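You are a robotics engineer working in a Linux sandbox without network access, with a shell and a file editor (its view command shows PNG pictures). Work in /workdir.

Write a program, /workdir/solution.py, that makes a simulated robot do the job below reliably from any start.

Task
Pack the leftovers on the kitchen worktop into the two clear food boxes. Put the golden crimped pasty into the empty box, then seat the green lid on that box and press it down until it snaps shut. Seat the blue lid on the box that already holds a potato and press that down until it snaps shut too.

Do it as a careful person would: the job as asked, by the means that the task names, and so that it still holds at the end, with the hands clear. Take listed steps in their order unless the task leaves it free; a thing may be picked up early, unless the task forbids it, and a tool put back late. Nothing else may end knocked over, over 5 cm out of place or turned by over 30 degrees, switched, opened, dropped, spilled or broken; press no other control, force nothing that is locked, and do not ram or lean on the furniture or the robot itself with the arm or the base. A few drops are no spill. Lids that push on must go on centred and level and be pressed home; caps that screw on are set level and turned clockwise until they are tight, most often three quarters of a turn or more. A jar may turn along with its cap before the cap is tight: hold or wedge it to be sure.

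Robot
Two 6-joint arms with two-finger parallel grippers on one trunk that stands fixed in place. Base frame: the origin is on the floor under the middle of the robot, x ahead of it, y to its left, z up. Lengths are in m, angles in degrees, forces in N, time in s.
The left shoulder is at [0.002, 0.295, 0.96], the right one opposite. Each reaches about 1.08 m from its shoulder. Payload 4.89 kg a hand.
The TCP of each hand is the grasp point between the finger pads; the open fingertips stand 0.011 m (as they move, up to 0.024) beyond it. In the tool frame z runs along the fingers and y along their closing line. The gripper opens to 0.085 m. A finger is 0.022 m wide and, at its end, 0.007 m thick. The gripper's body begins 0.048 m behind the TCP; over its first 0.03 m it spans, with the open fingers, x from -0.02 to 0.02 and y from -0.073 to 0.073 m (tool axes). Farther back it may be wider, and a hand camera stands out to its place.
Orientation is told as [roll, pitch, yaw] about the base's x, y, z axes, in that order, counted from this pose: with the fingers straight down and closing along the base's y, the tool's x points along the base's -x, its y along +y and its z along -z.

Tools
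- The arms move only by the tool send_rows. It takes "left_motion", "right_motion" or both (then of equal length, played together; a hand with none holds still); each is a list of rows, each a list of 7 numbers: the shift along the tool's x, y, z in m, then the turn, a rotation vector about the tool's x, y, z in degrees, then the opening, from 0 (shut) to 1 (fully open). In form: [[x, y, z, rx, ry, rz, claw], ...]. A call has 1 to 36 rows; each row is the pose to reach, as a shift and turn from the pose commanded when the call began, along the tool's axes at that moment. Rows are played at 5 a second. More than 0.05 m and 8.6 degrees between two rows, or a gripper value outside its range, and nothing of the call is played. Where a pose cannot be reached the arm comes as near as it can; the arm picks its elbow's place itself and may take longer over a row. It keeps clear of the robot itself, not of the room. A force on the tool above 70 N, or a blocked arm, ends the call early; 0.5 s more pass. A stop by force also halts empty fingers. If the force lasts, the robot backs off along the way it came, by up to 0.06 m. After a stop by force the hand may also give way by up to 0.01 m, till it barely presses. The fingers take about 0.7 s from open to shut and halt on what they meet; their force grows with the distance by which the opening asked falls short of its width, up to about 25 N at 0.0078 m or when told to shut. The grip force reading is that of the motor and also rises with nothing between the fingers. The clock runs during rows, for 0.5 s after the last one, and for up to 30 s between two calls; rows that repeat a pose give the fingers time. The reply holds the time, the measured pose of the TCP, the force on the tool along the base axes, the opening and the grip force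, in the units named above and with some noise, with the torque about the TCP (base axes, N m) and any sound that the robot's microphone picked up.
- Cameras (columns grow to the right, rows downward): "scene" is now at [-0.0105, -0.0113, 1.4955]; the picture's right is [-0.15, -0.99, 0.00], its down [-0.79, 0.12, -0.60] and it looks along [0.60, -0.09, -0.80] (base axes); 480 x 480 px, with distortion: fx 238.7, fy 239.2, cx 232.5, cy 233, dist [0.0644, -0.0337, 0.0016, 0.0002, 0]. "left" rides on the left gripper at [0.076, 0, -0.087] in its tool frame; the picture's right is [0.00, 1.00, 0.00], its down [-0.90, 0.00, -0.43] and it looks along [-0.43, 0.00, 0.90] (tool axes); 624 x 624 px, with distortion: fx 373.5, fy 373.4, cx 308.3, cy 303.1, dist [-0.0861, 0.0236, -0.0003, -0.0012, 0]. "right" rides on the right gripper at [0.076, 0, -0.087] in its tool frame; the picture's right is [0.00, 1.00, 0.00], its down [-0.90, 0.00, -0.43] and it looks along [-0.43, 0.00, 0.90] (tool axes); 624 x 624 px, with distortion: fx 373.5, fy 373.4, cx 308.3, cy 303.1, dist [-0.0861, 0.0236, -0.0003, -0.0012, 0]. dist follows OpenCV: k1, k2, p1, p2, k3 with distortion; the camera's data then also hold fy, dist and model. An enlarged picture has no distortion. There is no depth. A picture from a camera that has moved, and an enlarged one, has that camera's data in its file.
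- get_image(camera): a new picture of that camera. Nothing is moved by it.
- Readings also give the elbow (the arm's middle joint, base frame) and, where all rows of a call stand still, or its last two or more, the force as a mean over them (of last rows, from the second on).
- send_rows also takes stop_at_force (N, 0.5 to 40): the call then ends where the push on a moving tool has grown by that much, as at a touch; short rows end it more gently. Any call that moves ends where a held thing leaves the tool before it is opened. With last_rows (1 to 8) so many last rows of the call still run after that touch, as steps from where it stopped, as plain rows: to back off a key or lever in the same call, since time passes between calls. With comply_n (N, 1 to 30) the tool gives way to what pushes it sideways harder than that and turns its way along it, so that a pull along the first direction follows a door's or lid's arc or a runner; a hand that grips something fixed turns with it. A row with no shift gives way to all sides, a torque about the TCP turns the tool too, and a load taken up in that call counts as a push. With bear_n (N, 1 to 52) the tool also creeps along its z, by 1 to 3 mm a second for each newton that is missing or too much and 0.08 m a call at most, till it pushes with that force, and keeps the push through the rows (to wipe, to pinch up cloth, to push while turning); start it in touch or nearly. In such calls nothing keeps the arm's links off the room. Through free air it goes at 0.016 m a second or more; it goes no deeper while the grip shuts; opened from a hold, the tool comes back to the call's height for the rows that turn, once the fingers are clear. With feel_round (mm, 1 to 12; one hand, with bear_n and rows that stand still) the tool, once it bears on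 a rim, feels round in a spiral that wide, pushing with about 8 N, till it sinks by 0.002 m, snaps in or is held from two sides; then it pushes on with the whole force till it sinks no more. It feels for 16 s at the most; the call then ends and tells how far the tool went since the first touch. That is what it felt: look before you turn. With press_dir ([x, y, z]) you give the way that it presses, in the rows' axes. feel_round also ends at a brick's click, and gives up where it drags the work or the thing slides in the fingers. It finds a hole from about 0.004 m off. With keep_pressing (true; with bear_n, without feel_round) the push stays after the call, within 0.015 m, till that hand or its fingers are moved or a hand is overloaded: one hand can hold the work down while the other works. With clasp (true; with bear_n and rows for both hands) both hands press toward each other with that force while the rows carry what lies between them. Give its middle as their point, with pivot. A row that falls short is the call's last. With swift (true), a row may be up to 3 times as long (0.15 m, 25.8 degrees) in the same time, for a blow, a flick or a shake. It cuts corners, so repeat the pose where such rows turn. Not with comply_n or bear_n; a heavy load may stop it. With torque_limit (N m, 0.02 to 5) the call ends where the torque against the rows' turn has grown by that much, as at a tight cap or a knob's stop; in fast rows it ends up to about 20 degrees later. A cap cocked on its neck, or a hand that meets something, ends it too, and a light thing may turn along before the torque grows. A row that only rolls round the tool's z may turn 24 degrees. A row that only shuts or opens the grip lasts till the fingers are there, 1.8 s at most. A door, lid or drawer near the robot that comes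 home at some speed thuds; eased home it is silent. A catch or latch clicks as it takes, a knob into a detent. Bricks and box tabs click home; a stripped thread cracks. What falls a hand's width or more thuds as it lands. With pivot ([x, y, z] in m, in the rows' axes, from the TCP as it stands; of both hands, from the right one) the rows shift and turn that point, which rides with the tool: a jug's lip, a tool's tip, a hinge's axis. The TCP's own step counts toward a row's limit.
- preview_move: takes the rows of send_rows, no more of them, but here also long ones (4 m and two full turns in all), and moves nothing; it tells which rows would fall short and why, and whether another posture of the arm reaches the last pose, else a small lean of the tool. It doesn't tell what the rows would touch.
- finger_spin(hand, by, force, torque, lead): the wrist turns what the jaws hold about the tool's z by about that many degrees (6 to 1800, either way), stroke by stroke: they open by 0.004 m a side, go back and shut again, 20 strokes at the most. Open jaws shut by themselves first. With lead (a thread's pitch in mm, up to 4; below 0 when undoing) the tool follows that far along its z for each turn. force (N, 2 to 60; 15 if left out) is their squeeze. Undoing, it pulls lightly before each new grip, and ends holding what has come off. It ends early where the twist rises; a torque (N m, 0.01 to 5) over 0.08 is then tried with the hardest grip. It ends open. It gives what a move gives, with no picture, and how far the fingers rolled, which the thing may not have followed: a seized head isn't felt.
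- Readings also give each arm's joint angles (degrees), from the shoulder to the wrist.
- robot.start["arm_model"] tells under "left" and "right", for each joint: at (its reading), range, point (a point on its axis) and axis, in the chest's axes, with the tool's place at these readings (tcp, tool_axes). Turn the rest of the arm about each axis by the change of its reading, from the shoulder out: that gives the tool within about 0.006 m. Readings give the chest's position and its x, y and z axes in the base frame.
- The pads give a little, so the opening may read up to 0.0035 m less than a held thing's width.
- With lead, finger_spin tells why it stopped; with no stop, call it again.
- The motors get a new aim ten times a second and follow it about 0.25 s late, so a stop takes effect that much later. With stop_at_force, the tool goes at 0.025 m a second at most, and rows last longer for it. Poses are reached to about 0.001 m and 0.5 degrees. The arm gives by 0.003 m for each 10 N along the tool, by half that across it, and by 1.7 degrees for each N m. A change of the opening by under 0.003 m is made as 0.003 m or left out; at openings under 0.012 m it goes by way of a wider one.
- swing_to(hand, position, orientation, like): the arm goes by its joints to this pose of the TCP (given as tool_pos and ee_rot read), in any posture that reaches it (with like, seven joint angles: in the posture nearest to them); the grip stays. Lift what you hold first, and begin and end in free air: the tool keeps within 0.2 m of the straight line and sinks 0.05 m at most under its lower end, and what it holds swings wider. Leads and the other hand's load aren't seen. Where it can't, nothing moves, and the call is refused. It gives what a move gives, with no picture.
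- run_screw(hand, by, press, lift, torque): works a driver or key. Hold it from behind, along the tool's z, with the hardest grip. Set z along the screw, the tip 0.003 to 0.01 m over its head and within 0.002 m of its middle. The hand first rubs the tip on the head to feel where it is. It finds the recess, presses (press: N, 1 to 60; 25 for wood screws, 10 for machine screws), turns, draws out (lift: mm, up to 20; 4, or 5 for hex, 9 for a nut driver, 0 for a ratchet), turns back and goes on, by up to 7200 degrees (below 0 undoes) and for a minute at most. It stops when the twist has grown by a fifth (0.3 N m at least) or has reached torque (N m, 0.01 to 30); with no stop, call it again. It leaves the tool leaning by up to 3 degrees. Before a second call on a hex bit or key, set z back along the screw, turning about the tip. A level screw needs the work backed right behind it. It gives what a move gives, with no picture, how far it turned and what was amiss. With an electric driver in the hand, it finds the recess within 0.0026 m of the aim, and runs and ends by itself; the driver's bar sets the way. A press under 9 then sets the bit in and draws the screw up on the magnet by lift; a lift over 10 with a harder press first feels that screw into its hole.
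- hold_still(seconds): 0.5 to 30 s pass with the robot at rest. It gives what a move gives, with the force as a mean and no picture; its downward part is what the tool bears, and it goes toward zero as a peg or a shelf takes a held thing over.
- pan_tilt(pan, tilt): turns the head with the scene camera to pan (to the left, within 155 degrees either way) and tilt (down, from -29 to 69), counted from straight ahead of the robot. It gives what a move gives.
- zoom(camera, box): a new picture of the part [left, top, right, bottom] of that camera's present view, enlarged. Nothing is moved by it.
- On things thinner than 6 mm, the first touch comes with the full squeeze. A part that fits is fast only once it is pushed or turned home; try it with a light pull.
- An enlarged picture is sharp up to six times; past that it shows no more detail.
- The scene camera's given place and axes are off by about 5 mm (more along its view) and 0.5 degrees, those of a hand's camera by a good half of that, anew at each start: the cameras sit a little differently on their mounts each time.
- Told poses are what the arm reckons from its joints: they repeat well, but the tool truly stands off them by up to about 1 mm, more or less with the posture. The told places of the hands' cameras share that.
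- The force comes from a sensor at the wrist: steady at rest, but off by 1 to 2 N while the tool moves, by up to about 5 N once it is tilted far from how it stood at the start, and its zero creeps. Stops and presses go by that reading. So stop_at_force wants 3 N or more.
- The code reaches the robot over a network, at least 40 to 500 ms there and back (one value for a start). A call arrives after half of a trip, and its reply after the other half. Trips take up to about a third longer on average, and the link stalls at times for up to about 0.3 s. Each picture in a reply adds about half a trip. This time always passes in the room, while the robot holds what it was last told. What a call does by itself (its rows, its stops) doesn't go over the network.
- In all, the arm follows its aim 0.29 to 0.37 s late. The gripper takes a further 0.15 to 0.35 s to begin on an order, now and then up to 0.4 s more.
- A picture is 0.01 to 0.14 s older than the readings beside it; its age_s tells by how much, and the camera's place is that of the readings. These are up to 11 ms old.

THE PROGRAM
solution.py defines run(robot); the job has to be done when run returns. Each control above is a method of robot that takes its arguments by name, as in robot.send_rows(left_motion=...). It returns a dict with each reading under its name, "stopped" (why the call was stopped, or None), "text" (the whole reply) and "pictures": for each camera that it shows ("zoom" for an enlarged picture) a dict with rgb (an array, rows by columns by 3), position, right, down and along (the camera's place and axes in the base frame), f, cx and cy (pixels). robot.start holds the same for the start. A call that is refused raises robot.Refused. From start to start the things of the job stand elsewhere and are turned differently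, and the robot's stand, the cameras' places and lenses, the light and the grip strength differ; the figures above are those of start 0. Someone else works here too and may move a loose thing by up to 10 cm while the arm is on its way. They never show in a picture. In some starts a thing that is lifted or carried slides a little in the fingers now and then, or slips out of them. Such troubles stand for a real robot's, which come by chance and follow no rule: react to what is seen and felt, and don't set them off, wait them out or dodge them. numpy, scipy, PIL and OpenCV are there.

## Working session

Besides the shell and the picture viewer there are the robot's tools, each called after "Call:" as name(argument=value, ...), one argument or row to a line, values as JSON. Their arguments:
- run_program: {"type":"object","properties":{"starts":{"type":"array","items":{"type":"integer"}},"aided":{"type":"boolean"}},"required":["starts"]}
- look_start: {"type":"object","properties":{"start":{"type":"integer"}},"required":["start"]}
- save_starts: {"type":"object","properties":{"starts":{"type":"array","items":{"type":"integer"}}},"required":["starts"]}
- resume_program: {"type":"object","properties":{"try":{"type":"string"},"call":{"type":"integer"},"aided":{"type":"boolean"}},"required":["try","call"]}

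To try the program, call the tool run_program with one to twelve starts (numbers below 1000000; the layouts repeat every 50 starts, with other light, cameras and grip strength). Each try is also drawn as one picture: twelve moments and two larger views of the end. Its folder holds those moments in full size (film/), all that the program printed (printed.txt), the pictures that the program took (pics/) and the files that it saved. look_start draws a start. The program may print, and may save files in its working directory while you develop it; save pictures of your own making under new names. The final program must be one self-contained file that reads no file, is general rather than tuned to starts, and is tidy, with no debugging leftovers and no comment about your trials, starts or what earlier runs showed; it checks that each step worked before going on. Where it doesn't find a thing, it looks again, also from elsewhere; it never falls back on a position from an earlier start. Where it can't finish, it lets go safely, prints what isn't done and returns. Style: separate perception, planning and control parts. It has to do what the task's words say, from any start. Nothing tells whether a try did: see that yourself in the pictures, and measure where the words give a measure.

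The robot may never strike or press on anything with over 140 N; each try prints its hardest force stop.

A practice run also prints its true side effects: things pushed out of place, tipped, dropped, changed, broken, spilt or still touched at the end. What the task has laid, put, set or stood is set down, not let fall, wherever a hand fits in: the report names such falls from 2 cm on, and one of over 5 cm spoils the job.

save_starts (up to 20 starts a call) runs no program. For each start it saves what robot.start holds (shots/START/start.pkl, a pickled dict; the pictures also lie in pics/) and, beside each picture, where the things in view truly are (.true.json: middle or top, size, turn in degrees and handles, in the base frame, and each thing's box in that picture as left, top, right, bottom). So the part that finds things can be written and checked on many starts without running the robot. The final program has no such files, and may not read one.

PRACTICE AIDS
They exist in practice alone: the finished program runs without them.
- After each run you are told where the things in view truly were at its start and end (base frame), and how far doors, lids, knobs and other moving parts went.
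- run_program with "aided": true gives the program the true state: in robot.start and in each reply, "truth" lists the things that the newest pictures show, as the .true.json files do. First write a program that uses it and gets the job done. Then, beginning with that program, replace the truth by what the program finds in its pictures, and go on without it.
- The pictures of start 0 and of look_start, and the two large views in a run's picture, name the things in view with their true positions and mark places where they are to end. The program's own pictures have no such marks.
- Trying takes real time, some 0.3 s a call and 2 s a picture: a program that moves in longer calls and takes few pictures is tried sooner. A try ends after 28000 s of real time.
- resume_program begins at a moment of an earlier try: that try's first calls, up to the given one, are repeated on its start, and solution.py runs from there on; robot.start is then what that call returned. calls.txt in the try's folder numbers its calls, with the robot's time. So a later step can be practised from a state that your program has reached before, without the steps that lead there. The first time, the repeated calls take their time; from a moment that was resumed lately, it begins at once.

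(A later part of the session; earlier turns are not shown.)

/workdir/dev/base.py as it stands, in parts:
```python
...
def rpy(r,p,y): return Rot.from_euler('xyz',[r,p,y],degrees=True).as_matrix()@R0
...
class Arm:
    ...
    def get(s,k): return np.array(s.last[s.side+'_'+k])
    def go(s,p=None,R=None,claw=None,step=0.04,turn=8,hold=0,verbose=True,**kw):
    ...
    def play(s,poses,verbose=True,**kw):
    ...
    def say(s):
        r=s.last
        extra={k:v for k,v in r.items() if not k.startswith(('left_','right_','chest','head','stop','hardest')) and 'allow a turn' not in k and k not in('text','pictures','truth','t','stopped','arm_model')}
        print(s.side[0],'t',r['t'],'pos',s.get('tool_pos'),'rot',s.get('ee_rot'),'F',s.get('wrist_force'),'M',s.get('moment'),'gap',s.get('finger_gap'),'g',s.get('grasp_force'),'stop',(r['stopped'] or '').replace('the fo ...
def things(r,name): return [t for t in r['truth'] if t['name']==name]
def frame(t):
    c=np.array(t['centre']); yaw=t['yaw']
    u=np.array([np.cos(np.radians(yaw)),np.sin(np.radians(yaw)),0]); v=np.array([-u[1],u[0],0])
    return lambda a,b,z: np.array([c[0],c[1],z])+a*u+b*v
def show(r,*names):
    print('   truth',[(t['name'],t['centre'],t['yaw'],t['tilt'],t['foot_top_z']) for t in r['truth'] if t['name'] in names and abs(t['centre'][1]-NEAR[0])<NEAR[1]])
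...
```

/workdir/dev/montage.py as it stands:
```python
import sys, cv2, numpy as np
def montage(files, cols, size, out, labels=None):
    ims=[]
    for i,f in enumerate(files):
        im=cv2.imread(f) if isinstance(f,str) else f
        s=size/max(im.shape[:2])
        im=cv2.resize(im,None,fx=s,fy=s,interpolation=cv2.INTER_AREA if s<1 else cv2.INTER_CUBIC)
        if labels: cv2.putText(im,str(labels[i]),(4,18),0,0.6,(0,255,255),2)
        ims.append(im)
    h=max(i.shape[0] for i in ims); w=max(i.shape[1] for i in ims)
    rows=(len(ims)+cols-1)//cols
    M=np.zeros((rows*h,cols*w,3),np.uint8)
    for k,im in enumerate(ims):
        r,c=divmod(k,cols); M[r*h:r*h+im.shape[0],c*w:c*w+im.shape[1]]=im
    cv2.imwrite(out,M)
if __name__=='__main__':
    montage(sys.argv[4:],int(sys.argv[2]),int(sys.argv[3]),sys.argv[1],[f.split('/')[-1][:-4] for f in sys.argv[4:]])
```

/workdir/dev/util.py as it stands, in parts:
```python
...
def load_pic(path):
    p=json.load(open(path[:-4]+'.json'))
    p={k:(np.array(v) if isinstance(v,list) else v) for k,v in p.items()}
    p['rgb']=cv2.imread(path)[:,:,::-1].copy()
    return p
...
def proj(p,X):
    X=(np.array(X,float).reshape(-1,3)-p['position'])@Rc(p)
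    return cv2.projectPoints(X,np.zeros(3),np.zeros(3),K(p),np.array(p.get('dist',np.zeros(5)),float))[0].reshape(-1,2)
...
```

```bash
cd /workdir; head -16 runs/009_start0/printed.txt | cut -c1-200 | sed "s/('food box', //; s/, 0, \[0.93, 0.991\])//"
```

```text
0 0.004 0 gap 0.0121
l t 22.9 pos [0.4429 0.054  1.0286] rot [ 0.1  0.1 86.2] F [ 0.3 -0.5  0.6] M [0.   0.03 0.03] gap 0.0121 g 19.7 stop stopped in row 14 (left hand): TOUCH 
   truth [[0.481, 0.052, 0.96], -94.0, ('lid', [0.485, 0.051, 0.999], -94.0, 0, [0.991, 1.008])]
   truth [[0.481, 0.052, 0.96], -94.0, ('lid', [0.487, 0.05, 0.998], -94.0, 11, [0.978, 1.019])]
0 -0.004 0 gap 0.0121
l t 42.2 pos [0.434  0.0551 1.0277] rot [-0.3  0.  85.7] F [0.5 0.1 0.3] M [-0.01  0.09  0.01] gap 0.0121 g 18.0 stop stopped in row 14 (left hand): TOUCH 
   truth [[0.481, 0.052, 0.96], -94.0, ('lid', [0.476, 0.053, 0.999], -94.0, 1, [0.989, 1.009])]
   truth [[0.481, 0.052, 0.96], -94.0, ('lid', [0.475, 0.053, 0.998], -95.0, 11, [0.978, 1.019])]
0.005 0 0 gap 0.0
l t 62.8 pos [0.4372 0.0499 1.0215] rot [ 0.2  0.  85.7] F [-0.1  0.1  1. ] M [-0.02  0.    0.03] gap 0.0 g 20.6 stop stopped in row 17 (left hand): TOUCH 
   truth [[0.481, 0.052, 0.96], -93.0, ('lid', [0.471, 0.053, 0.996], -96.0, 11, [0.977, 1.014])]
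   truth [[0.481, 0.052, 0.96], -93.0, ('lid', [0.472, 0.053, 0.995], -95.0, 10, [0.979, 1.012])]
0 0 4 gap 0.0
l t 83.5 pos [0.4387 0.0543 1.0192] rot [ 0.   0.  90.9] F [0.3 0.1 1.5] M [-0.01  0.06  0.01] gap 0.0 g 20.3 stop stopped in row 19 (left hand): TOUCH 
   truth [[0.481, 0.052, 0.96], -93.0, ('lid', [0.467, 0.053, 0.995], -94.0, 11, [0.977, 1.013])]
   truth [[0.481, 0.052, 0.96], -94.0, ('lid', [0.474, 0.053, 0.995], -93.0, 10, [0.979, 1.012])]
```

```bash
cd /workdir; cat > dev/e1.py <<'E'
def run(robot):
    R=Arm(robot,'right'); L=Arm(robot,'left')
    L.go([0.35,0.40,1.25],verbose=False)
    box=things(robot.start,'food box')[0]; pa=things(robot.start,'pasty')[0]
    bt=frame(box); pt=frame(pa)
    R.go([0.45,-0.15,1.05],verbose=False)
    R.go(bt(0,0.05,1.05),rpy(0,0,-4),verbose=False); robot.get_image(camera='right')
    R.go(bt(0,0.0,1.03),verbose=False); robot.get_image(camera='right')
    Q=rpy(0,0,pa['yaw'])
    R.go(pt(0.03,0,1.03),Q,verbose=False); robot.get_image(camera='right')
    R.go(pt(0.0,0,1.0),Q,claw=0,hold=2,verbose=False)
    for a,b in [(0,0),(0,0.015),(0,0.03),(0,-0.015),(0,-0.03),(0,-0.039),(0,0.039),(0.04,0),(-0.04,0),(0.055,-0.02),(0.055,0.02)]:
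        R.go(pt(a,b,0.998),verbose=False)
        R.go(pt(a,b,0.945),step=0.002,stop_at_force=2.5,verbose=False)
        print(a,b,round(R.p[2]-0.9545,4),R.get('wrist_force'))
        p=R.p.copy(); p[2]=0.998
        R.go(p,verbose=False)
    r=robot.get_image(camera='right'); show(r,'pasty')
    pa=things(r,'pasty')[0]; pt=frame(pa); Q=rpy(0,0,pa['yaw'])
    R.go(pt(0,0,0.998),Q,claw=1,hold=2,verbose=False)
    R.go(pt(0,0,0.953),step=0.004,stop_at_force=3)
    for g in np.arange(0.076,0.05,-0.003):
        R.go(claw=g/0.085,hold=1,verbose=False); print(round(g,3),R.get('finger_gap'),R.get('grasp_force'))
        if R.get('grasp_force')>4: break
    r=robot.get_image(camera='right'); show(r,'pasty')
    R.go(R.p+[0,0,0.03],step=0.01)
    r=robot.get_image(camera='right'); show(r,'pasty')
    R.last=robot.hold_still(seconds=2); R.say()
E
cat dev/base.py dev/e1.py > solution.py
```

```text
(no output)
```

Call:
run_program(
  starts=[0],
  aided=true,
)

```text
start 0: the program ran to its end; ended at 99 s after 53 calls; force stops 0; side effects: none; picture: runs/010_start0/film.png
truly, at the start (base frame, m): pasty middle [0.737, 0.054, 0.947], turned 20.0 degrees; food box middle [0.577, -0.132, 0.96], turned -94.0 degrees; food box middle [0.481, 0.052, 0.96], turned -94.0 degrees; baking potato middle [0.481, 0.052, 0.959], turned -94.0 degrees; lid middle [0.501, 0.221, 0.948], turned -94.0 degrees; lid middle [0.45, -0.287, 0.948], turned -94.0 degrees
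truly, at the end (base frame, m): pasty middle [0.736, 0.055, 0.947], turned 20.0 degrees; food box middle [0.577, -0.132, 0.96], turned -94.0 degrees; food box middle [0.481, 0.052, 0.96], turned -94.0 degrees; dial middle [0.86, 0.199, 0.978], turned to 0.0 degrees (shut 0.0, open 355.0); kitchen timer middle [0.86, 0.199, 0.947], turned -94.0 degrees; top north units drawer middle [0.642, 0.038, 0.805], slid to 0.0 (shut 0.0, open 0.475); baking potato middle [0.684, 0.26, 0.954], turned -94.0 degrees; baking potato middle [0.481, 0.052, 0.959], turned -94.0 degrees; lid middle [0.501, 0.221, 0.948], turned -94.0 degrees; second north units drawer middle [0.642, 0.038, 0.655], slid to 0.0 (shut 0.0, open 0.475); pressure cooker lid catch middle [0.694, 0.52, 1.181], slid to 0.0 (shut 0.0, open 0.02); lid middle [0.45, -0.287, 0.948], turned -94.0 degrees; pressure cooker stop button middle [0.719, 0.502, 0.995], slid to -0.0 (shut 0.0, open 0.003); pressure cooker plug middle [1.023, 0.369, 1.13], turned -94.0 degrees
truly, parts that move: pressure cooker lid catch slides from 0 (shut) to 20 (open) mm: 0 at the start, 0 to 0 on the way, 0 at the end; top north units drawer slides from 0 (shut) to 475 (open) mm: 0 at the start, 0 to 0 on the way, 0 at the end; dial turns from 0 (shut) to 355 (open) degrees: 0 at the start, 0 to 0 on the way, 0 at the end; second north units drawer slides from 0 (shut) to 475 (open) mm: 0 at the start, 0 to 0 on the way, 0 at the end; pressure cooker stop button slides from 0 (shut) to 3 (open) mm: -0 at the start, -0 to -0 on the way, -0 at the end; pressure cooker lid claw slides from 0 (shut) to 20 (open) mm: 0 at the start, 0 to 0 on the way, 0 at the end
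0 0 0.034 [-0.8 -0.3  2.6]
0 0.015 0.0312 [-0.3 -0.2  0.7]
0 0.03 0.0185 [-0.7  0.1  0.3]
0 -0.015 0.0351 [-0.8 -0.5  1.4]
0 -0.03 0.0302 [-0.4 -1.4  0.5]
0 -0.039 0.0212 [-0.5 -0.3  0.3]
0 0.039 0.0108 [-1.2  0.2  0.8]
0.04 0 0.0298 [-0.8 -0.5  0.7]
-0.04 0 0.0292 [-0.3 -0.7  0. ]
0.055 -0.02 0.0227 [-0.3 -0.4  0.4]
0.055 0.02 0.0084 [-0.7 -0.5  0.5]
   truth [('pasty', [0.737, 0.054, 0.947], 20.0, 0, [0.93, 0.965])]
r t 86.2 pos [0.7371 0.0541 0.9532] rot [ 0.2  0.  19.9] F [-0.6 -0.3  0.1] M [ 0.05 -0.06  0.03] gap 0.0851 g 0.0 stop  
0.076 0.0763 0.1
0.073 0.0733 0.0
0.07 0.0707 0.9
0.067 0.0688 5.2
   truth [('pasty', [0.736, 0.054, 0.948], 20.0, 0, [0.93, 0.965])]
r t 95.4 pos [0.7372 0.0542 0.9728] rot [ 0.3 -0.1 19.9] F [-0.6 -0.5 -0.3] M [ 0.06 -0.06  0.01] gap 0.0668 g 0.1 stop stopped in row 3 (right hand): the held thing left the tool 
   truth [('pasty', [0.736, 0.055, 0.947], 20.0, 0, [0.93, 0.965])]
r t 98.6 pos [0.7372 0.0542 0.9728] rot [ 0.2  0.  19.9] F [-0.4 -0.5 -0.8] M [ 0.06 -0.03  0.01] gap 0.0668 g 0.0 stop
```

```bash
cd /workdir; python3 dev/montage.py view/m1.png 3 624 $(ls runs/010_start0/pics/*.png | grep -v 000_ | sed -n '1p;3p;5p'); ls runs/010_start0/pics/*.png; grep -n "" runs/010_start0/calls.txt | sed -n 42,53p
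```

```text
runs/010_start0/pics/000_left.png
runs/010_start0/pics/000_right.png
runs/010_start0/pics/000_scene.png
runs/010_start0/pics/005_right.png
runs/010_start0/pics/007_right.png
runs/010_start0/pics/010_right.png
runs/010_start0/pics/055_right.png
runs/010_start0/pics/064_right.png
runs/010_start0/pics/066_right.png
42:42 80.4 s send_rows
43:43 80.7 s get_image
44:44 82.7 s send_rows
45:45 86.2 s send_rows
46:46 87.9 s send_rows
47:47 89.9 s send_rows
48:48 91.9 s send_rows
49:49 93.7 s send_rows
50:50 94.0 s get_image
51:51 95.4 s send_rows
52:52 95.7 s get_image
53:53 98.6 s hold_still
```

View /workdir/view/m1.png

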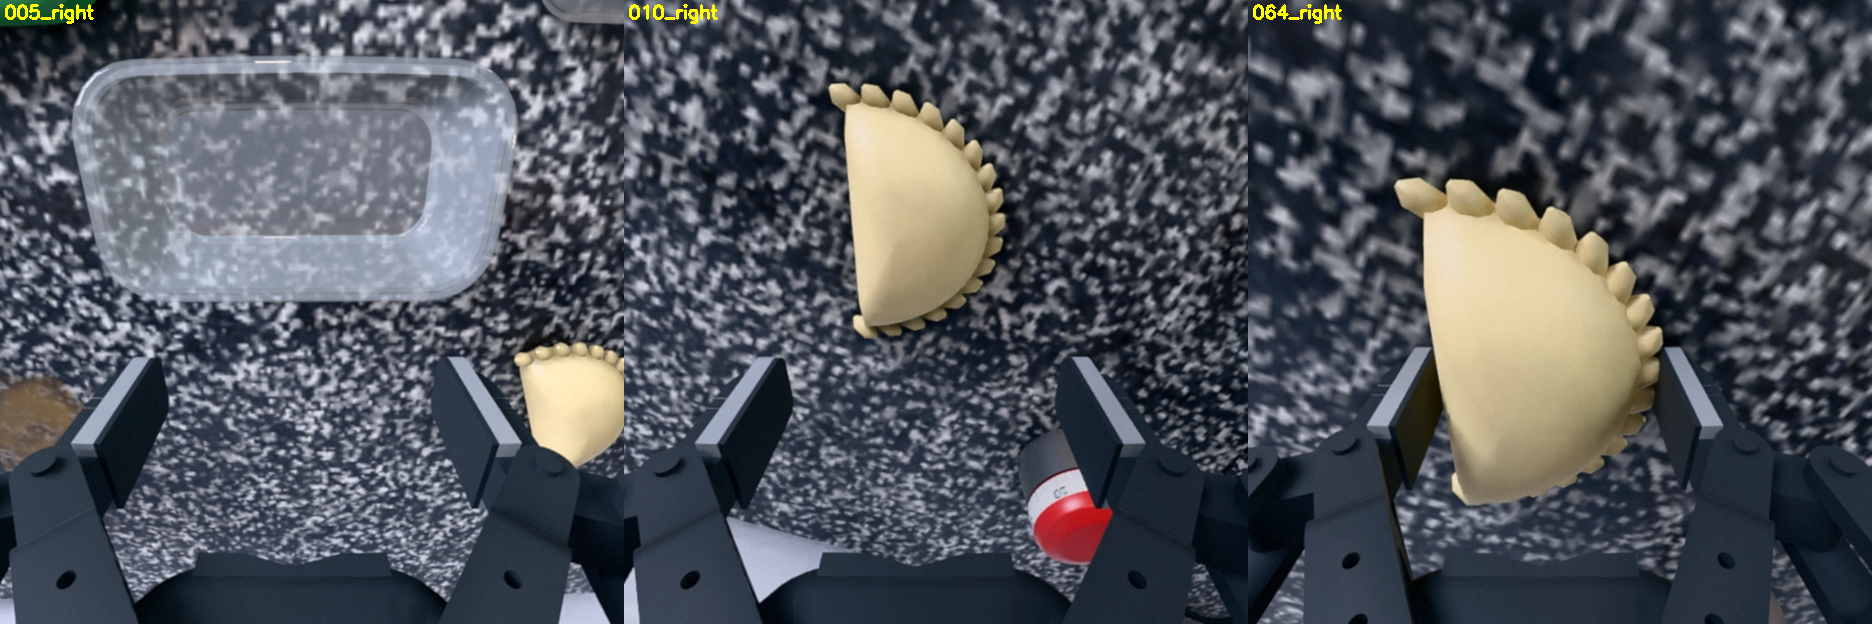

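```bash
cd /workdir; cat >> dev/base.py <<'E'
def ext(g): return float(np.interp(g,[0,.0173,.0344,.0511,.0684,.0851],[.0245,.025,.0239,.0213,.0174,.0115]))
E
cat > dev/e1.py <<'E'
def run(robot):
    R=Arm(robot,'right'); L=Arm(robot,'left')
    L.go([0.35,0.40,1.25],verbose=False)
    box=things(robot.start,'food box')[0]; pa=things(robot.start,'pasty')[0]
    bt=frame(box); pt=frame(pa)
    R.go([0.45,-0.15,1.05],verbose=False)
    QB=rpy(0,0,box['yaw'])
    R.go(bt(0,0.0,1.03),QB,claw=0.0,verbose=False)
    R.go(bt(0,0.0,0.97),verbose=False)
    R.go(bt(0,0,0.94),step=0.002,stop_at_force=2.5)
    for d in [0.004,0.015,0.03]:
        R.go(bt(0,0,0.991-d+0.019),claw=0.05/0.085,hold=2,verbose=False)
        for g in np.arange(0.056,0.075,0.0035):
            R.go(claw=g/0.085,hold=1,verbose=False); print(d,round(g,4),R.get('finger_gap'),R.get('grasp_force'),R.get('wrist_force'))
            if R.get('grasp_force')>3 or R.get('finger_gap')<g-0.002: break
        R.go(claw=0.05/0.085,hold=1,verbose=False)
    R.go(bt(0,0.0,1.03),QB,claw=1.0,verbose=False)
    r=robot.get_image(camera='right'); show(r,'pasty','food box')
    Q=rpy(0,0,pa['yaw'])
    R.go(pt(0,0,1.03),Q,claw=0.08/0.085,verbose=False)
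    R.go(pt(0,0,0.93+0.0015+ext(0.068)),step=0.01)
    for g in [0.074,0.071,0.068,0.065,0.062]:
        R.go(claw=g/0.085,hold=1,verbose=False); print(round(g,3),R.get('finger_gap'),R.get('grasp_force'))
        if R.get('grasp_force')>4: break
    R.go(R.p+[0,0,0.07],step=0.01)
    r=robot.get_image(camera='right'); show(r,'pasty')
    R.last=robot.hold_still(seconds=2); R.say()
    box=things(r,'food box')[0]; bt=frame(box)
    R.go(bt(0,0,R.p[2]),QB,step=0.02)
    r=robot.get_image(camera='right'); show(r,'pasty','food box')
    R.go(R.p-[0,0,0.06],step=0.002,stop_at_force=3)
    r=robot.get_image(camera='right'); show(r,'pasty','food box')
    R.go(claw=0.075/0.085,hold=2)
    R.go(R.p+[0,0,0.04],step=0.01)
    r=robot.get_image(camera='right'); show(r,'pasty','food box')
NEAR=[-0.1,0.3]
E
cat dev/base.py dev/e1.py > solution.py
```

```text
(no output)
```

Call:
run_program(
  starts=[0],
  aided=true,
)

```text
start 0: the program ran to its end; ended at 120 s after 43 calls; force stops 1, the hardest at 70 N; side effects: pasty broken; food box was pushed out of place; food box is still touched; picture: runs/011_start0/film.png
truly, at the start (base frame, m): pasty middle [0.737, 0.054, 0.947], turned 20.0 degrees; food box middle [0.577, -0.132, 0.96], turned -94.0 degrees; food box middle [0.481, 0.052, 0.96], turned -94.0 degrees; baking potato middle [0.481, 0.052, 0.959], turned -94.0 degrees; lid middle [0.501, 0.221, 0.948], turned -94.0 degrees; lid middle [0.45, -0.287, 0.948], turned -94.0 degrees
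truly, at the end (base frame, m): pasty middle [0.737, 0.054, 0.943], turned 20.0 degrees; food box middle [0.739, 0.055, 1.034], turned -94.0 degrees; food box middle [0.481, 0.052, 0.96], turned -94.0 degrees; dial middle [0.86, 0.199, 0.978], turned to 0.0 degrees (shut 0.0, open 355.0); kitchen timer middle [0.86, 0.199, 0.947], turned -94.0 degrees; baking potato middle [0.684, 0.26, 0.954], turned -94.0 degrees; top north units drawer middle [0.642, 0.038, 0.805], slid to 0.0 (shut 0.0, open 0.475); baking potato middle [0.481, 0.052, 0.959], turned -94.0 degrees; lid middle [0.501, 0.221, 0.948], turned -94.0 degrees; pressure cooker lid catch middle [0.694, 0.52, 1.181], slid to 0.0 (shut 0.0, open 0.02); second north units drawer middle [0.642, 0.038, 0.655], slid to 0.0 (shut 0.0, open 0.475); pressure cooker plug middle [1.023, 0.369, 1.13], turned -94.0 degrees
truly, parts that move: pressure cooker lid catch slides from 0 (shut) to 20 (open) mm: 0 at the start, 0 to 0 on the way, 0 at the end; top north units drawer slides from 0 (shut) to 475 (open) mm: 0 at the start, 0 to 0 on the way, 0 at the end; second north units drawer slides from 0 (shut) to 475 (open) mm: 0 at the start, 0 to 0 on the way, 0 at the end; dial turns from 0 (shut) to 355 (open) degrees: 0 at the start, 0 to 0 on the way, 0 at the end; pressure cooker stop button slides from 0 (shut) to 3 (open) mm: -0 at the start, -0 to -0 on the way, -0 at the end
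.09 -0.01] gap 0.0 g 14.9 stop stopped in row 9 (right hand): TOUCH 
0.004 0.056 0.056 0.1 [-0.5 -0.1 -0.4]
0.004 0.0595 0.0599 0.1 [-0.7 -0.3 -0.4]
0.004 0.063 0.0625 0.0 [-0.5 -0.4 -0.6]
0.004 0.0665 0.0661 0.1 [-0.8 -0.3 -1. ]
0.004 0.07 0.0704 0.0 [-0.6 -0.3 -1. ]
0.004 0.0735 0.0749 0.1 [-0.7 -0.4 -0.9]
0.015 0.056 0.0569 0.0 [-0.3 -1.   0.5]
0.015 0.0595 0.0599 0.0 [ 0.  -0.6 -0.6]
0.015 0.063 0.0641 0.1 [ 0.  -0.7 -0.3]
0.015 0.0665 0.068 0.0 [ 0.1 -0.6  0.5]
0.015 0.07 0.0727 0.2 [ 0.3 -0.6  0.1]
0.015 0.0735 0.0716 0.0 [ 0.2 -0.8  5. ]
0.03 0.056 0.05 0.0 [-0.3 -0.3  0.5]
   truth [('pasty', [0.737, 0.054, 0.947], 20.0, 0, [0.93, 0.965]), ('food box', [0.577, -0.133, 1.008], -94.0, 0, [0.977, 1.039]), ('food box', [0.481, 0.052, 0.96], -94.0, 0, [0.93, 0.991])]
r t 61.4 pos [0.7376 0.0536 1.0009] rot [-0.2 -0.7 19.9] F [-1.2  0.3  4.6] M [ 0.   -0.05  0.02] gap 0.0472 g 0.0 stop stopped in row 7 (right hand): the force on the tool passed its limit at 70 N (the readings are from after the stop) 
0.074 0.0472 0.0
0.071 0.0472 0.1
0.068 0.0472 0.1
0.065 0.0472 0.0
0.062 0.0472 0.0
r t 95.5 pos [0.7383 0.0541 1.0691] rot [-0.3 -0.6 19.9] F [-0.2 -0.5 -1.1] M [ 0.06 -0.01  0.  ] gap 0.0472 g 0.1 stop  
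   truth [('pasty', [0.737, 0.054, 0.943], 20.0, 0, [0.925, 0.961])]
r t 98.8 pos [0.7382 0.0541 1.0691] rot [-0.3 -0.6 19.9] F [-0.3 -0.6 -1.2] M [ 0.07 -0.03  0.  ] gap 0.0472 g 0.0 stop  
r t 102.8 pos [0.7385 0.0541 1.069 ] rot [ -0.1   0.1 -93.9] F [-0.9 -0.3 -1.4] M [ 0.06 -0.1   0.  ] gap 0.0472 g 0.0 stop  
   truth [('pasty', [0.737, 0.054, 0.943], 20.0, 0, [0.925, 0.961]), ('food box', [0.738, 0.055, 1.054], -94.0, 2, [1.021, 1.087]), ('food box', [0.481, 0.052, 0.96], -94.0, 0, [0.93, 0.991])]
r t 110.5 pos [0.7389 0.0548 1.0093] rot [  0.    0.1 -93.8] F [-0.5 -0.7 -0.2] M [ 0.09 -0.05  0.  ] gap 0.0472 g 0.2 stop  
   truth [('pasty', [0.737, 0.054, 0.943], 20.0, 0, [0.925, 0.961]), ('food box', [0.739, 0.055, 0.994], -94.0, 2, [0.961, 1.028]), ('food box', [0.481, 0.052, 0.96], -94.0, 0, [0.93, 0.991])]
r t 117.2 pos [0.7389 0.0548 1.0092] rot [ -0.1   0.1 -93.8] F [-0.4 -0.8 -0.1] M [ 0.11 -0.03  0.  ] gap 0.0472 g 0.1 stop  
r t 119.2 pos [0.7387 0.0545 1.0495] rot [  0.    0.1 -93.8] F [-0.5 -0.1 -1. ] M [ 0.01 -0.04 -0.01] gap 0.0472 g 0.0 stop  
   truth [('pasty', [0.737, 0.054, 0.943], 20.0, 0, [0.925, 0.961]), ('food box', [0.739, 0.055, 1.034], -94.0, 2, [1.001, 1.067]), ('food box', [0.481, 0.052, 0.96], -94.0, 0, [0.93, 0.991])]
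```

```bash
cd /workdir; head -1 runs/011_start0/printed.txt; cat > dev/e1.py <<'E'
def run(robot):
    R=Arm(robot,'right'); L=Arm(robot,'left')
    box=things(robot.start,'food box')[0]; pa=things(robot.start,'pasty')[0]
    bt=frame(box); pt=frame(pa)
    R.go([0.42,-0.15,1.2],rpy(0,0,90),claw=0.069/0.085,verbose=False)
    L.go([0.42,0.10,1.2],rpy(0,0,90),verbose=False)
    L.go([0.42,0.02,1.12],rpy(0,-60,-90),verbose=False) if False else None
    L.go([0.35,0.40,1.25],rpy(0,0,0),verbose=False)
    R.go([0.42,-0.15,1.3],rpy(0,0,0),verbose=False)
    robot.pan_tilt(pan=-18,tilt=25); p=robot.get_image(camera='scene')['pictures']['scene']
    robot.zoom(camera='scene',box=[170,160,300,290])
    R.go([0.45,-0.15,1.05],rpy(0,0,0),verbose=False)
    QB=rpy(0,0,box['yaw'])
    Q=rpy(0,0,pa['yaw'])
    R.go(pt(0,0,1.03),Q,claw=0.08/0.085,verbose=False)
    R.go(pt(0,0,0.93+0.0015+ext(0.068)),step=0.01)
    for g in [0.074,0.071,0.068,0.065,0.062]:
        R.go(claw=g/0.085,hold=1,verbose=False); print(round(g,3),R.get('finger_gap'),R.get('grasp_force'))
        if R.get('grasp_force')>3: break
    R.go(R.p+[0,0,0.075],step=0.01)
    r=robot.get_image(camera='right'); show(r,'pasty')
    R.last=robot.hold_still(seconds=2); R.say()
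    box=things(r,'food box')[0]; bt=frame(box)
    R.go(bt(0,0,R.p[2]),QB,step=0.02)
    r=robot.get_image(camera='right'); show(r,'pasty','food box')
    R.go(R.p-[0,0,0.06],step=0.002,stop_at_force=3)
    r=robot.get_image(camera='right'); show(r,'pasty','food box')
    R.go(claw=0.072/0.085,hold=2)
    r=robot.get_image(camera='right'); show(r,'pasty','food box')
    R.go(claw=0.060/0.085,hold=2)
    R.go(R.p+[0,0,0.04],step=0.01)
    r=robot.get_image(camera='right'); show(r,'pasty','food box')
NEAR=[-0.05,0.11]
E
cat dev/base.py dev/e1.py > solution.py
```

```text
r t 12.9 pos [ 0.5769 -0.131   0.9589] rot [  0.   0. -94.] F [-0.4 -0.2  1.3] M [ 0.02 -0.09 -0.01] gap 0.0 g 14.9 stop stopped in row 9 (right hand): TOUCH 
```

Call:
run_program(
  starts=[0],
  aided=true,
)

```text
start 0: the program ran to its end; ended at 50 s after 25 calls; force stops 0; side effects: none; picture: runs/012_start0/film.png
truly, at the start (base frame, m): pasty middle [0.737, 0.054, 0.947], turned 20.0 degrees; food box middle [0.577, -0.132, 0.96], turned -94.0 degrees; food box middle [0.481, 0.052, 0.96], turned -94.0 degrees; baking potato middle [0.481, 0.052, 0.959], turned -94.0 degrees; lid middle [0.501, 0.221, 0.948], turned -94.0 degrees; lid middle [0.45, -0.287, 0.948], turned -94.0 degrees
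truly, at the end (base frame, m): pasty middle [0.574, -0.129, 0.963], turned -95.0 degrees; food box middle [0.568, -0.129, 0.96], turned -96.0 degrees; food box middle [0.481, 0.052, 0.96], turned -94.0 degrees; lid middle [0.45, -0.287, 0.948], turned -94.0 degrees; baking potato middle [0.481, 0.052, 0.959], turned -94.0 degrees; top north units drawer middle [0.642, 0.038, 0.805], slid to 0.0 (shut 0.0, open 0.475); lid middle [0.501, 0.221, 0.948], turned -94.0 degrees; saucepan lid middle [0.634, -0.497, 1.045], turned -154.0 degrees; saucepan middle [0.56, -0.534, 0.979], turned -154.0 degrees; baking potato middle [0.684, 0.26, 0.954], turned -94.0 degrees; second north units drawer middle [0.642, 0.038, 0.655], slid to 0.0 (shut 0.0, open 0.475); dial middle [0.86, 0.199, 0.978], turned to 0.0 degrees (shut 0.0, open 355.0); kitchen timer middle [0.86, 0.199, 0.947], turned -94.0 degrees
truly, parts that move: pressure cooker lid catch slides from 0 (shut) to 20 (open) mm: 0 at the start, 0 to 0 on the way, 0 at the end; top north units drawer slides from 0 (shut) to 475 (open) mm: 0 at the start, 0 to 0 on the way, 0 at the end; dial turns from 0 (shut) to 355 (open) degrees: 0 at the start, 0 to 0 on the way, 0 at the end; second north units drawer slides from 0 (shut) to 475 (open) mm: 0 at the start, 0 to 0 on the way, 0 at the end; pressure cooker stop button slides from 0 (shut) to 3 (open) mm: -0 at the start, -0 to -0 on the way, -0 at the end
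r t 24.5 pos [0.7363 0.0545 0.9506] rot [ 0.1  0.1 19.9] F [-0.2 -0.7  0.7] M [ 0.09 -0.01  0.  ] gap 0.0805 g 0.0 stop  {'the left forearm leant on something, up to 20 N': ''}
0.074 0.0743 0.2
0.071 0.0716 0.5
0.068 0.0697 3.2
r t 32.8 pos [0.7356 0.0545 1.025 ] rot [ 0.3  0.1 19.9] F [-0.9 -0.3 -1.6] M [ 0.06 -0.08 -0.01] gap 0.0691 g 2.4 stop  {'the left forearm leant on something, up to 20 N': ''}
   truth [('pasty', [0.736, 0.055, 1.021], 20.0, 0, [1.004, 1.039])]
r t 36.1 pos [0.7357 0.0546 1.0251] rot [ 0.3  0.1 19.9] F [-0.9 -0.6 -1.5] M [ 0.11 -0.09 -0.02] gap 0.0691 g 3.2 stop  {'the left forearm leant on something, up to 20 N': ''}
r t 40.1 pos [ 0.5767 -0.1311  1.0244] rot [  0.1   0.1 -93.9] F [-0.5 -0.3 -1. ] M [ 0.04 -0.05  0.01] gap 0.0691 g 2.6 stop  {'the left forearm leant on something, up to 25 N': ''}
   truth [('pasty', [0.576, -0.131, 1.021], -94.0, 1, [1.002, 1.039]), ('food box', [0.577, -0.132, 0.96], -94.0, 0, [0.93, 0.991]), ('food box', [0.481, 0.052, 0.96], -94.0, 0, [0.93, 0.991])]
r t 43.5 pos [ 0.5765 -0.131   1.0082] rot [  0.1   0.1 -93.8] F [-0.4 -0.3 -0.8] M [ 0.05 -0.06  0.01] gap 0.0691 g 2.7 stop stopped in row 11 (right hand): TOUCH {'the left forearm leant on something, up to 20 N': ''}
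   truth [('pasty', [0.575, -0.131, 1.004], -94.0, 1, [0.985, 1.023]), ('food box', [0.577, -0.132, 0.96], -94.0, 0, [0.93, 0.991]), ('food box', [0.481, 0.052, 0.96], -94.0, 0, [0.93, 0.991])]
r t 45.5 pos [ 0.5765 -0.1311  1.0081] rot [  0.1   0.2 -93.8] F [-0.8 -0.6  0.1] M [ 0.09 -0.09  0.  ] gap 0.072 g 0.1 stop  {'the left forearm leant on something, up to 20 N': ''}
   truth [('pasty', [0.577, -0.131, 0.963], -93.0, 25, [0.929, 0.997]), ('food box', [0.571, -0.131, 0.96], -94.0, 0, [0.93, 0.991]), ('food box', [0.481, 0.052, 0.96], -94.0, 0, [0.93, 0.991])]
r t 47.9 pos [ 0.5765 -0.1313  1.01  ] rot [  0.5   0.2 -93.8] F [-0.1 -0.8  3.7] M [ 0.01 -0.29 -0.03] gap 0.0605 g 1.7 stop  {'the left forearm leant on something, up to 20 N': ''}
r t 49.8 pos [ 0.5767 -0.1316  1.0482] rot [  0.    0.2 -93.8] F [-0.5  0.  -0.3] M [ 0.01 -0.04  0.  ] gap 0.0599 g 0.1 stop  {'the left forearm leant on something, up to 20 N': ''}
   truth [('pasty', [0.574, -0.129, 0.963], -95.0, 25, [0.928, 0.997]), ('food box', [0.568, -0.129, 0.96], -96.0, 0, [0.93, 0.991]), ('food box', [0.481, 0.052, 0.96], -94.0, 0, [0.93, 0.991])]
```

```bash
cd /workdir; ls runs/012_start0/pics/*.png; python3 dev/montage.py view/m1.png 3 560 $(ls runs/012_start0/pics/*.png | grep -v 000_ | sed -n '1p;2p;4p;5p;6p;7p'); cat runs/012_start0/calls.txt | tr '\n' ';'
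```

```text
runs/012_start0/pics/000_left.png
runs/012_start0/pics/000_right.png
runs/012_start0/pics/000_scene.png
runs/012_start0/pics/008_scene.png
runs/012_start0/pics/009_zoom.png
runs/012_start0/pics/019_right.png
runs/012_start0/pics/023_right.png
runs/012_start0/pics/026_right.png
runs/012_start0/pics/028_right.png
runs/012_start0/pics/032_right.png
1 3.2 s send_rows;2 6.6 s send_rows;3 9.9 s send_rows;4 14.2 s send_rows;5 15.8 s pan_tilt;6 16.1 s get_image;7 16.6 s zoom;8 19.0 s send_rows;9 21.8 s send_rows;10 24.5 s send_rows;11 26.3 s send_rows;12 28.3 s send_rows;13 30.3 s send_rows;14 32.8 s send_rows;15 33.2 s get_image;16 36.1 s hold_still;17 40.1 s send_rows;18 40.4 s get_image;19 43.5 s send_rows;20 43.8 s get_image;21 45.5 s send_rows;22 45.8 s get_image;23 47.9 s send_rows;24 49.8 s send_rows;25 50.1 s get_image;
```

View /workdir/view/m1.png

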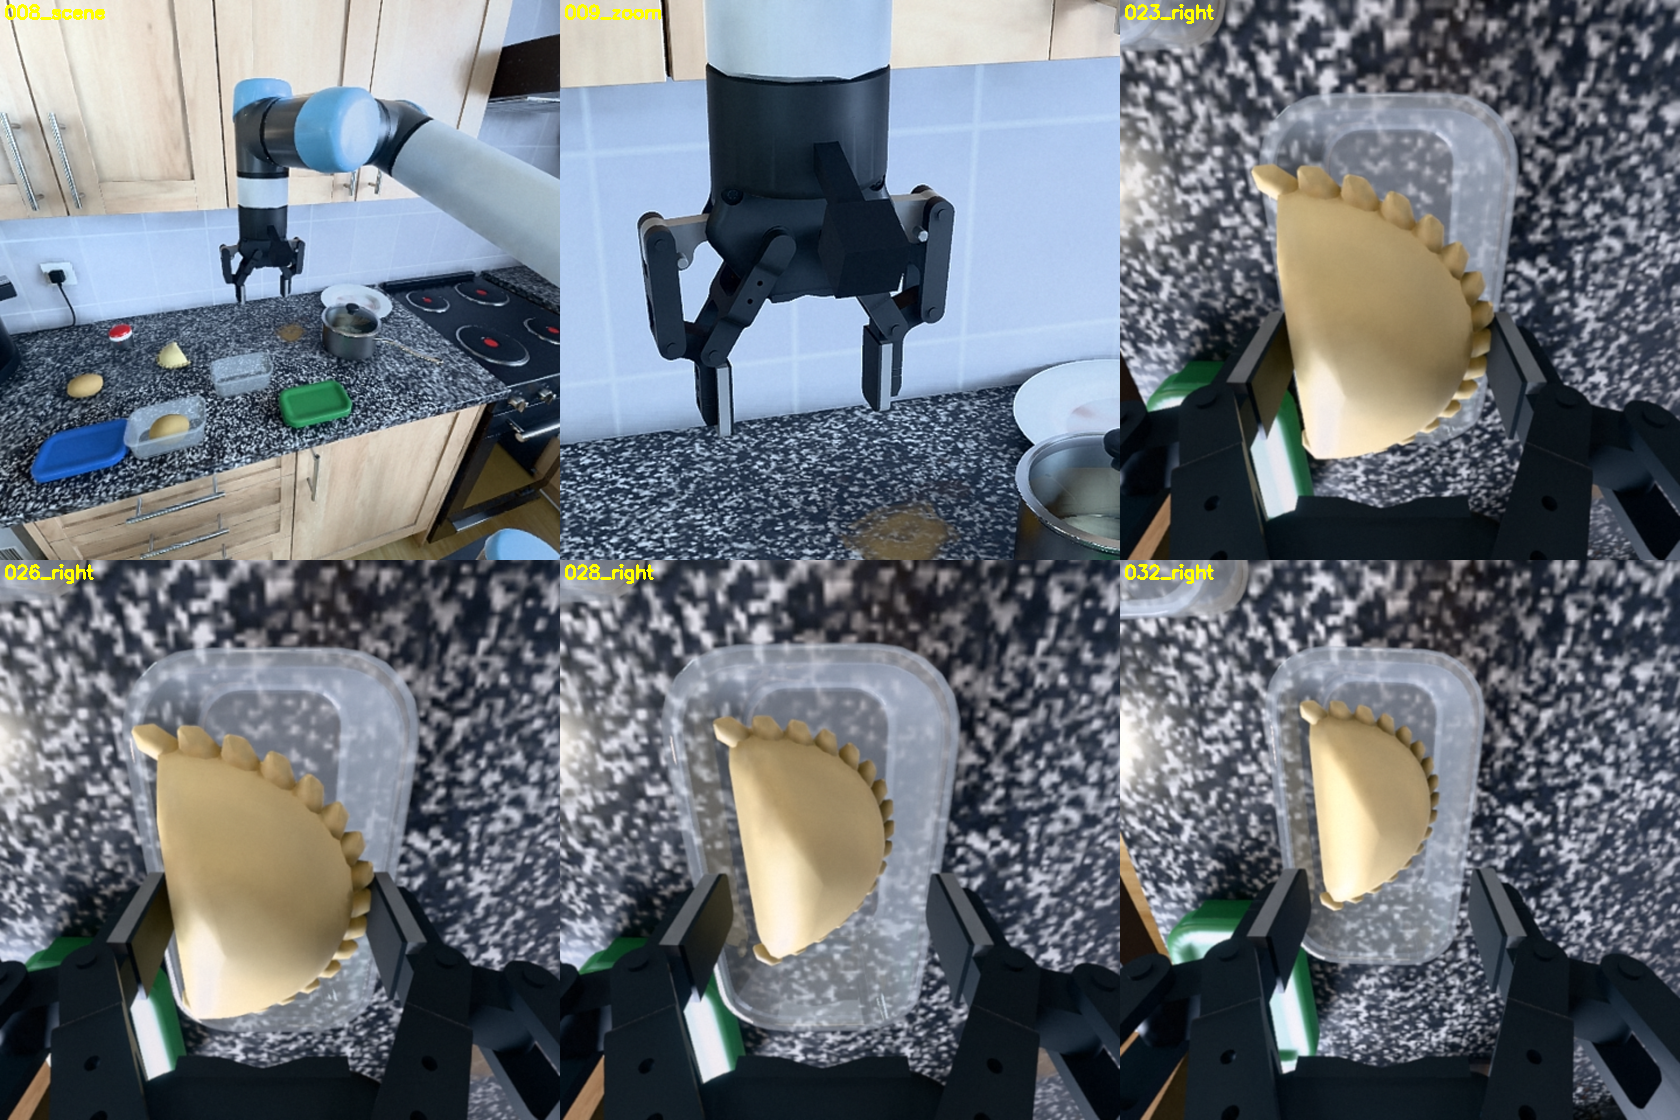

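```bash
cd /workdir; cat > dev/e1.py <<'E'
def run(robot):
    R=Arm(robot,'right'); R.claw=0.068/0.085
    box=things(robot.start,'food box')[0]; bt=frame(box)
    th=20; Q=rpy(0,0,box['yaw'])@Rot.from_rotvec([-th,0,0],degrees=True).as_matrix()
    tip=np.array([0,-0.0345,ext(0.069)])
    def pose(b,z): return bt(0,b,z)-Q@tip
    R.go(pose(-0.024,1.0),Q,step=0.01,turn=4)
    r=robot.get_image(camera='right'); show(r,'pasty','food box')
    R.go(pose(-0.024,0.965),step=0.002,stop_at_force=2.5); print('tip depth',0.991-(R.p+Q@tip)[2])
    r=robot.get_image(camera='right'); show(r,'pasty','food box')
    R.go(claw=0.073/0.085,hold=3)
    r=robot.get_image(camera='right'); show(r,'pasty','food box')
    R.go(R.p-Q[:,2]*0.04,step=0.01)
    r=robot.get_image(camera='right'); show(r,'pasty','food box')
NEAR=[-0.15,0.11]
E
cat dev/base.py dev/e1.py > solution.py
```

```text
(no output)
```

Call:
resume_program(
  try="012_start0",
  call=18,
  aided=true,
)

```text
start 0: the program ran to its end; ended at 52 s after 8 calls; force stops 0; side effects: none; picture: runs/013_start0/film.png
truly, at the start (base frame, m): pasty middle [0.737, 0.054, 0.947], turned 20.0 degrees; food box middle [0.577, -0.132, 0.96], turned -94.0 degrees; food box middle [0.481, 0.052, 0.96], turned -94.0 degrees; baking potato middle [0.481, 0.052, 0.959], turned -94.0 degrees; lid middle [0.501, 0.221, 0.948], turned -94.0 degrees; lid middle [0.45, -0.287, 0.948], turned -94.0 degrees
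truly, at the end (base frame, m): pasty middle [0.556, -0.125, 0.963], turned -96.0 degrees; food box middle [0.568, -0.132, 0.96], turned -94.0 degrees; food box middle [0.481, 0.052, 0.96], turned -94.0 degrees; lid middle [0.45, -0.287, 0.948], turned -94.0 degrees; baking potato middle [0.481, 0.052, 0.959], turned -94.0 degrees; top north units drawer middle [0.642, 0.038, 0.805], slid to 0.0 (shut 0.0, open 0.475); lid middle [0.501, 0.221, 0.948], turned -94.0 degrees; saucepan lid middle [0.634, -0.497, 1.045], turned -154.0 degrees; saucepan middle [0.56, -0.534, 0.979], turned -154.0 degrees; baking potato middle [0.684, 0.26, 0.954], turned -94.0 degrees; second north units drawer middle [0.642, 0.038, 0.655], slid to 0.0 (shut 0.0, open 0.475); dial middle [0.86, 0.199, 0.978], turned to 0.0 degrees (shut 0.0, open 355.0)
truly, parts that move: pressure cooker lid catch slides from 0 (shut) to 20 (open) mm: 0 at the start, 0 to 0 on the way, 0 at the end; top north units drawer slides from 0 (shut) to 475 (open) mm: 0 at the start, 0 to 0 on the way, 0 at the end; dial turns from 0 (shut) to 355 (open) degrees: 0 at the start, 0 to 0 on the way, 0 at the end; second north units drawer slides from 0 (shut) to 475 (open) mm: 0 at the start, 0 to 0 on the way, 0 at the end; pressure cooker stop button slides from 0 (shut) to 3 (open) mm: -0 at the start, -0 to -0 on the way, -0 at the end
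r t 42.5 pos [ 0.5799 -0.1329  1.0282] rot [ 20.1   0.1 -94.1] F [-0.1 -0.6 -0.9] M [0.09 0.07 0.03] gap 0.0691 g 2.8 stop  {'the left forearm leant on something, up to 22 N': ''}
   truth [('pasty', [0.58, -0.133, 1.024], -94.0, 21, [0.994, 1.054]), ('food box', [0.577, -0.132, 0.96], -94.0, 0, [0.93, 0.991])]
r t 46.9 pos [ 0.5785 -0.1328  1.0021] rot [ 20.    0.1 -94.1] F [ 0.  -0.7 -0.8] M [0.09 0.06 0.04] gap 0.0691 g 3.0 stop stopped in row 16 (right hand): TOUCH {'the left forearm leant on something, up to 19 N': ''}
tip depth 0.016851154218411435
   truth [('pasty', [0.579, -0.133, 0.999], -94.0, 23, [0.968, 1.029]), ('food box', [0.569, -0.132, 0.96], -94.0, 0, [0.93, 0.991])]
r t 49.5 pos [ 0.5794 -0.1328  1.0022] rot [ 20.    0.1 -94.1] F [ 0.2 -0.5  0.4] M [0.08 0.14 0.03] gap 0.0733 g 0.3 stop  {'the left forearm leant on something, up to 19 N': ''}
   truth [('pasty', [0.565, -0.126, 0.967], -96.0, 100, [0.929, 1.006]), ('food box', [0.568, -0.132, 0.96], -94.0, 0, [0.93, 0.991])]
r t 51.9 pos [ 0.5659 -0.1314  1.0399] rot [ 20.    0.1 -94.1] F [ 1.  -0.2  0. ] M [0.03 0.16 0.  ] gap 0.0727 g 0.0 stop  {'the left forearm leant on something, up to 20 N': ''}
   truth [('pasty', [0.556, -0.125, 0.963], -96.0, 118, [0.923, 1.003]), ('food box', [0.568, -0.132, 0.96], -94.0, 0, [0.93, 0.991])]
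```

```bash
cd /workdir; python3 - <<'E'
import sys; sys.path.insert(0,'dev')
from util import *
p=load_pic('runs/010_start0/pics/005_right.png')
c=np.array([0.577,-0.132]); a=np.radians(-94); u=np.array([np.cos(a),np.sin(a)]); v=np.array([-u[1],u[0]])
ims=[]
for z in (0.934,0.991):
    A,B=np.meshgrid(np.arange(-0.1,0.1,0.00025),np.arange(-0.06,0.06,0.00025))
    X=np.dstack([c[0]+A*u[0]+B*v[0],c[1]+A*u[1]+B*v[1],np.full_like(A,z)])
    uv=proj(p,X).reshape(*A.shape,2).astype(np.float32)
    im=cv2.remap(p['rgb'][:,:,::-1],uv,None,cv2.INTER_CUBIC)
    for k in range(0,800,40): cv2.line(im,(k,235),(k,245),(0,0,255),1)
    for k in range(0,480,40): cv2.line(im,(395,k),(405,k),(0,0,255),1)
    ims.append(im)
cv2.imwrite('view/m1.png',np.hstack(ims))
E
cat > dev/e1.py <<'E'
def run(robot):
    R=Arm(robot,'right')
    r=robot.get_image(camera='right')
    box=things(r,'food box')[0]; bt=frame(box)
    lid=[t for t in things(r,'lid') if t['centre'][1]<0][0]; at=frame(lid)
    Q=rpy(0,0,box['yaw'])
    R.go(bt(0,0,1.03),Q,claw=0,hold=2,verbose=False)
    for b in (-0.022,-0.01,0.005,0.02):
        R.go(bt(0,b,1.022),verbose=False)
        R.go(bt(0,b,0.98),step=0.002,stop_at_force=2.5,verbose=False); print(b,'top',R.p[2]-0.0245)
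        R.go([R.p[0],R.p[1],1.022],verbose=False)
    r=robot.get_image(camera='right'); show(r,'pasty','food box')
    box=things(r,'food box')[0]; bt=frame(box)
    Q=rpy(0,0,lid['yaw'])
    R.go(at(0,-0.043,1.03),Q,claw=0.3,verbose=False)
    R.go(at(0,-0.043,0.985),verbose=False)
    R.go(at(0,-0.043,0.96),step=0.002,stop_at_force=3,verbose=False)
    R.go(R.p+[0,0,0.0005],verbose=False)
    R.play([(R.p,R.R,c) for c in [0.25,0.2,0.16,0.12,0.08,0.04,0,0,0]])
    R.go(R.p+[0,0,0.07],step=0.01,verbose=False)
    r=robot.get_image(camera='right'); 
    lid=[t for t in things(r,'lid') if t['centre'][1]<0][0]; off=R.R.T@(np.array(lid['centre'])-R.p)
    Q=rpy(0,0,box['yaw']); p=bt(0,0,0)-Q@off; p[2]=R.p[2]
    R.go(p,Q,step=0.02,hold=1)
    robot.pan_tilt(pan=-15,tilt=42); robot.zoom(camera='scene',box=[190,180,280,270])
    R.go(R.p-[0,0,0.05],step=0.002,stop_at_force=3)
    r=robot.get_image(camera='right'); show(r,'lid','food box','pasty')
    R.go(claw=0.3,hold=3,verbose=False)
    R.go(R.p+[0,0,0.03],verbose=False)
    R.go(bt(0,0,R.p[2]),claw=0,hold=3,verbose=False)
    R.go(R.p-[0,0,0.05],step=0.002,stop_at_force=4)
    R.go(R.p-[0,0,0.03],step=0.001,stop_at_force=38)
    R.go(R.p+[0,0,0.04],claw=1,verbose=False)
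    r=robot.get_image(camera='right'); show(r,'lid','food box','pasty')
NEAR=[-0.15,0.11]
E
cat dev/base.py dev/e1.py > solution.py
```

```text
(no output)
```

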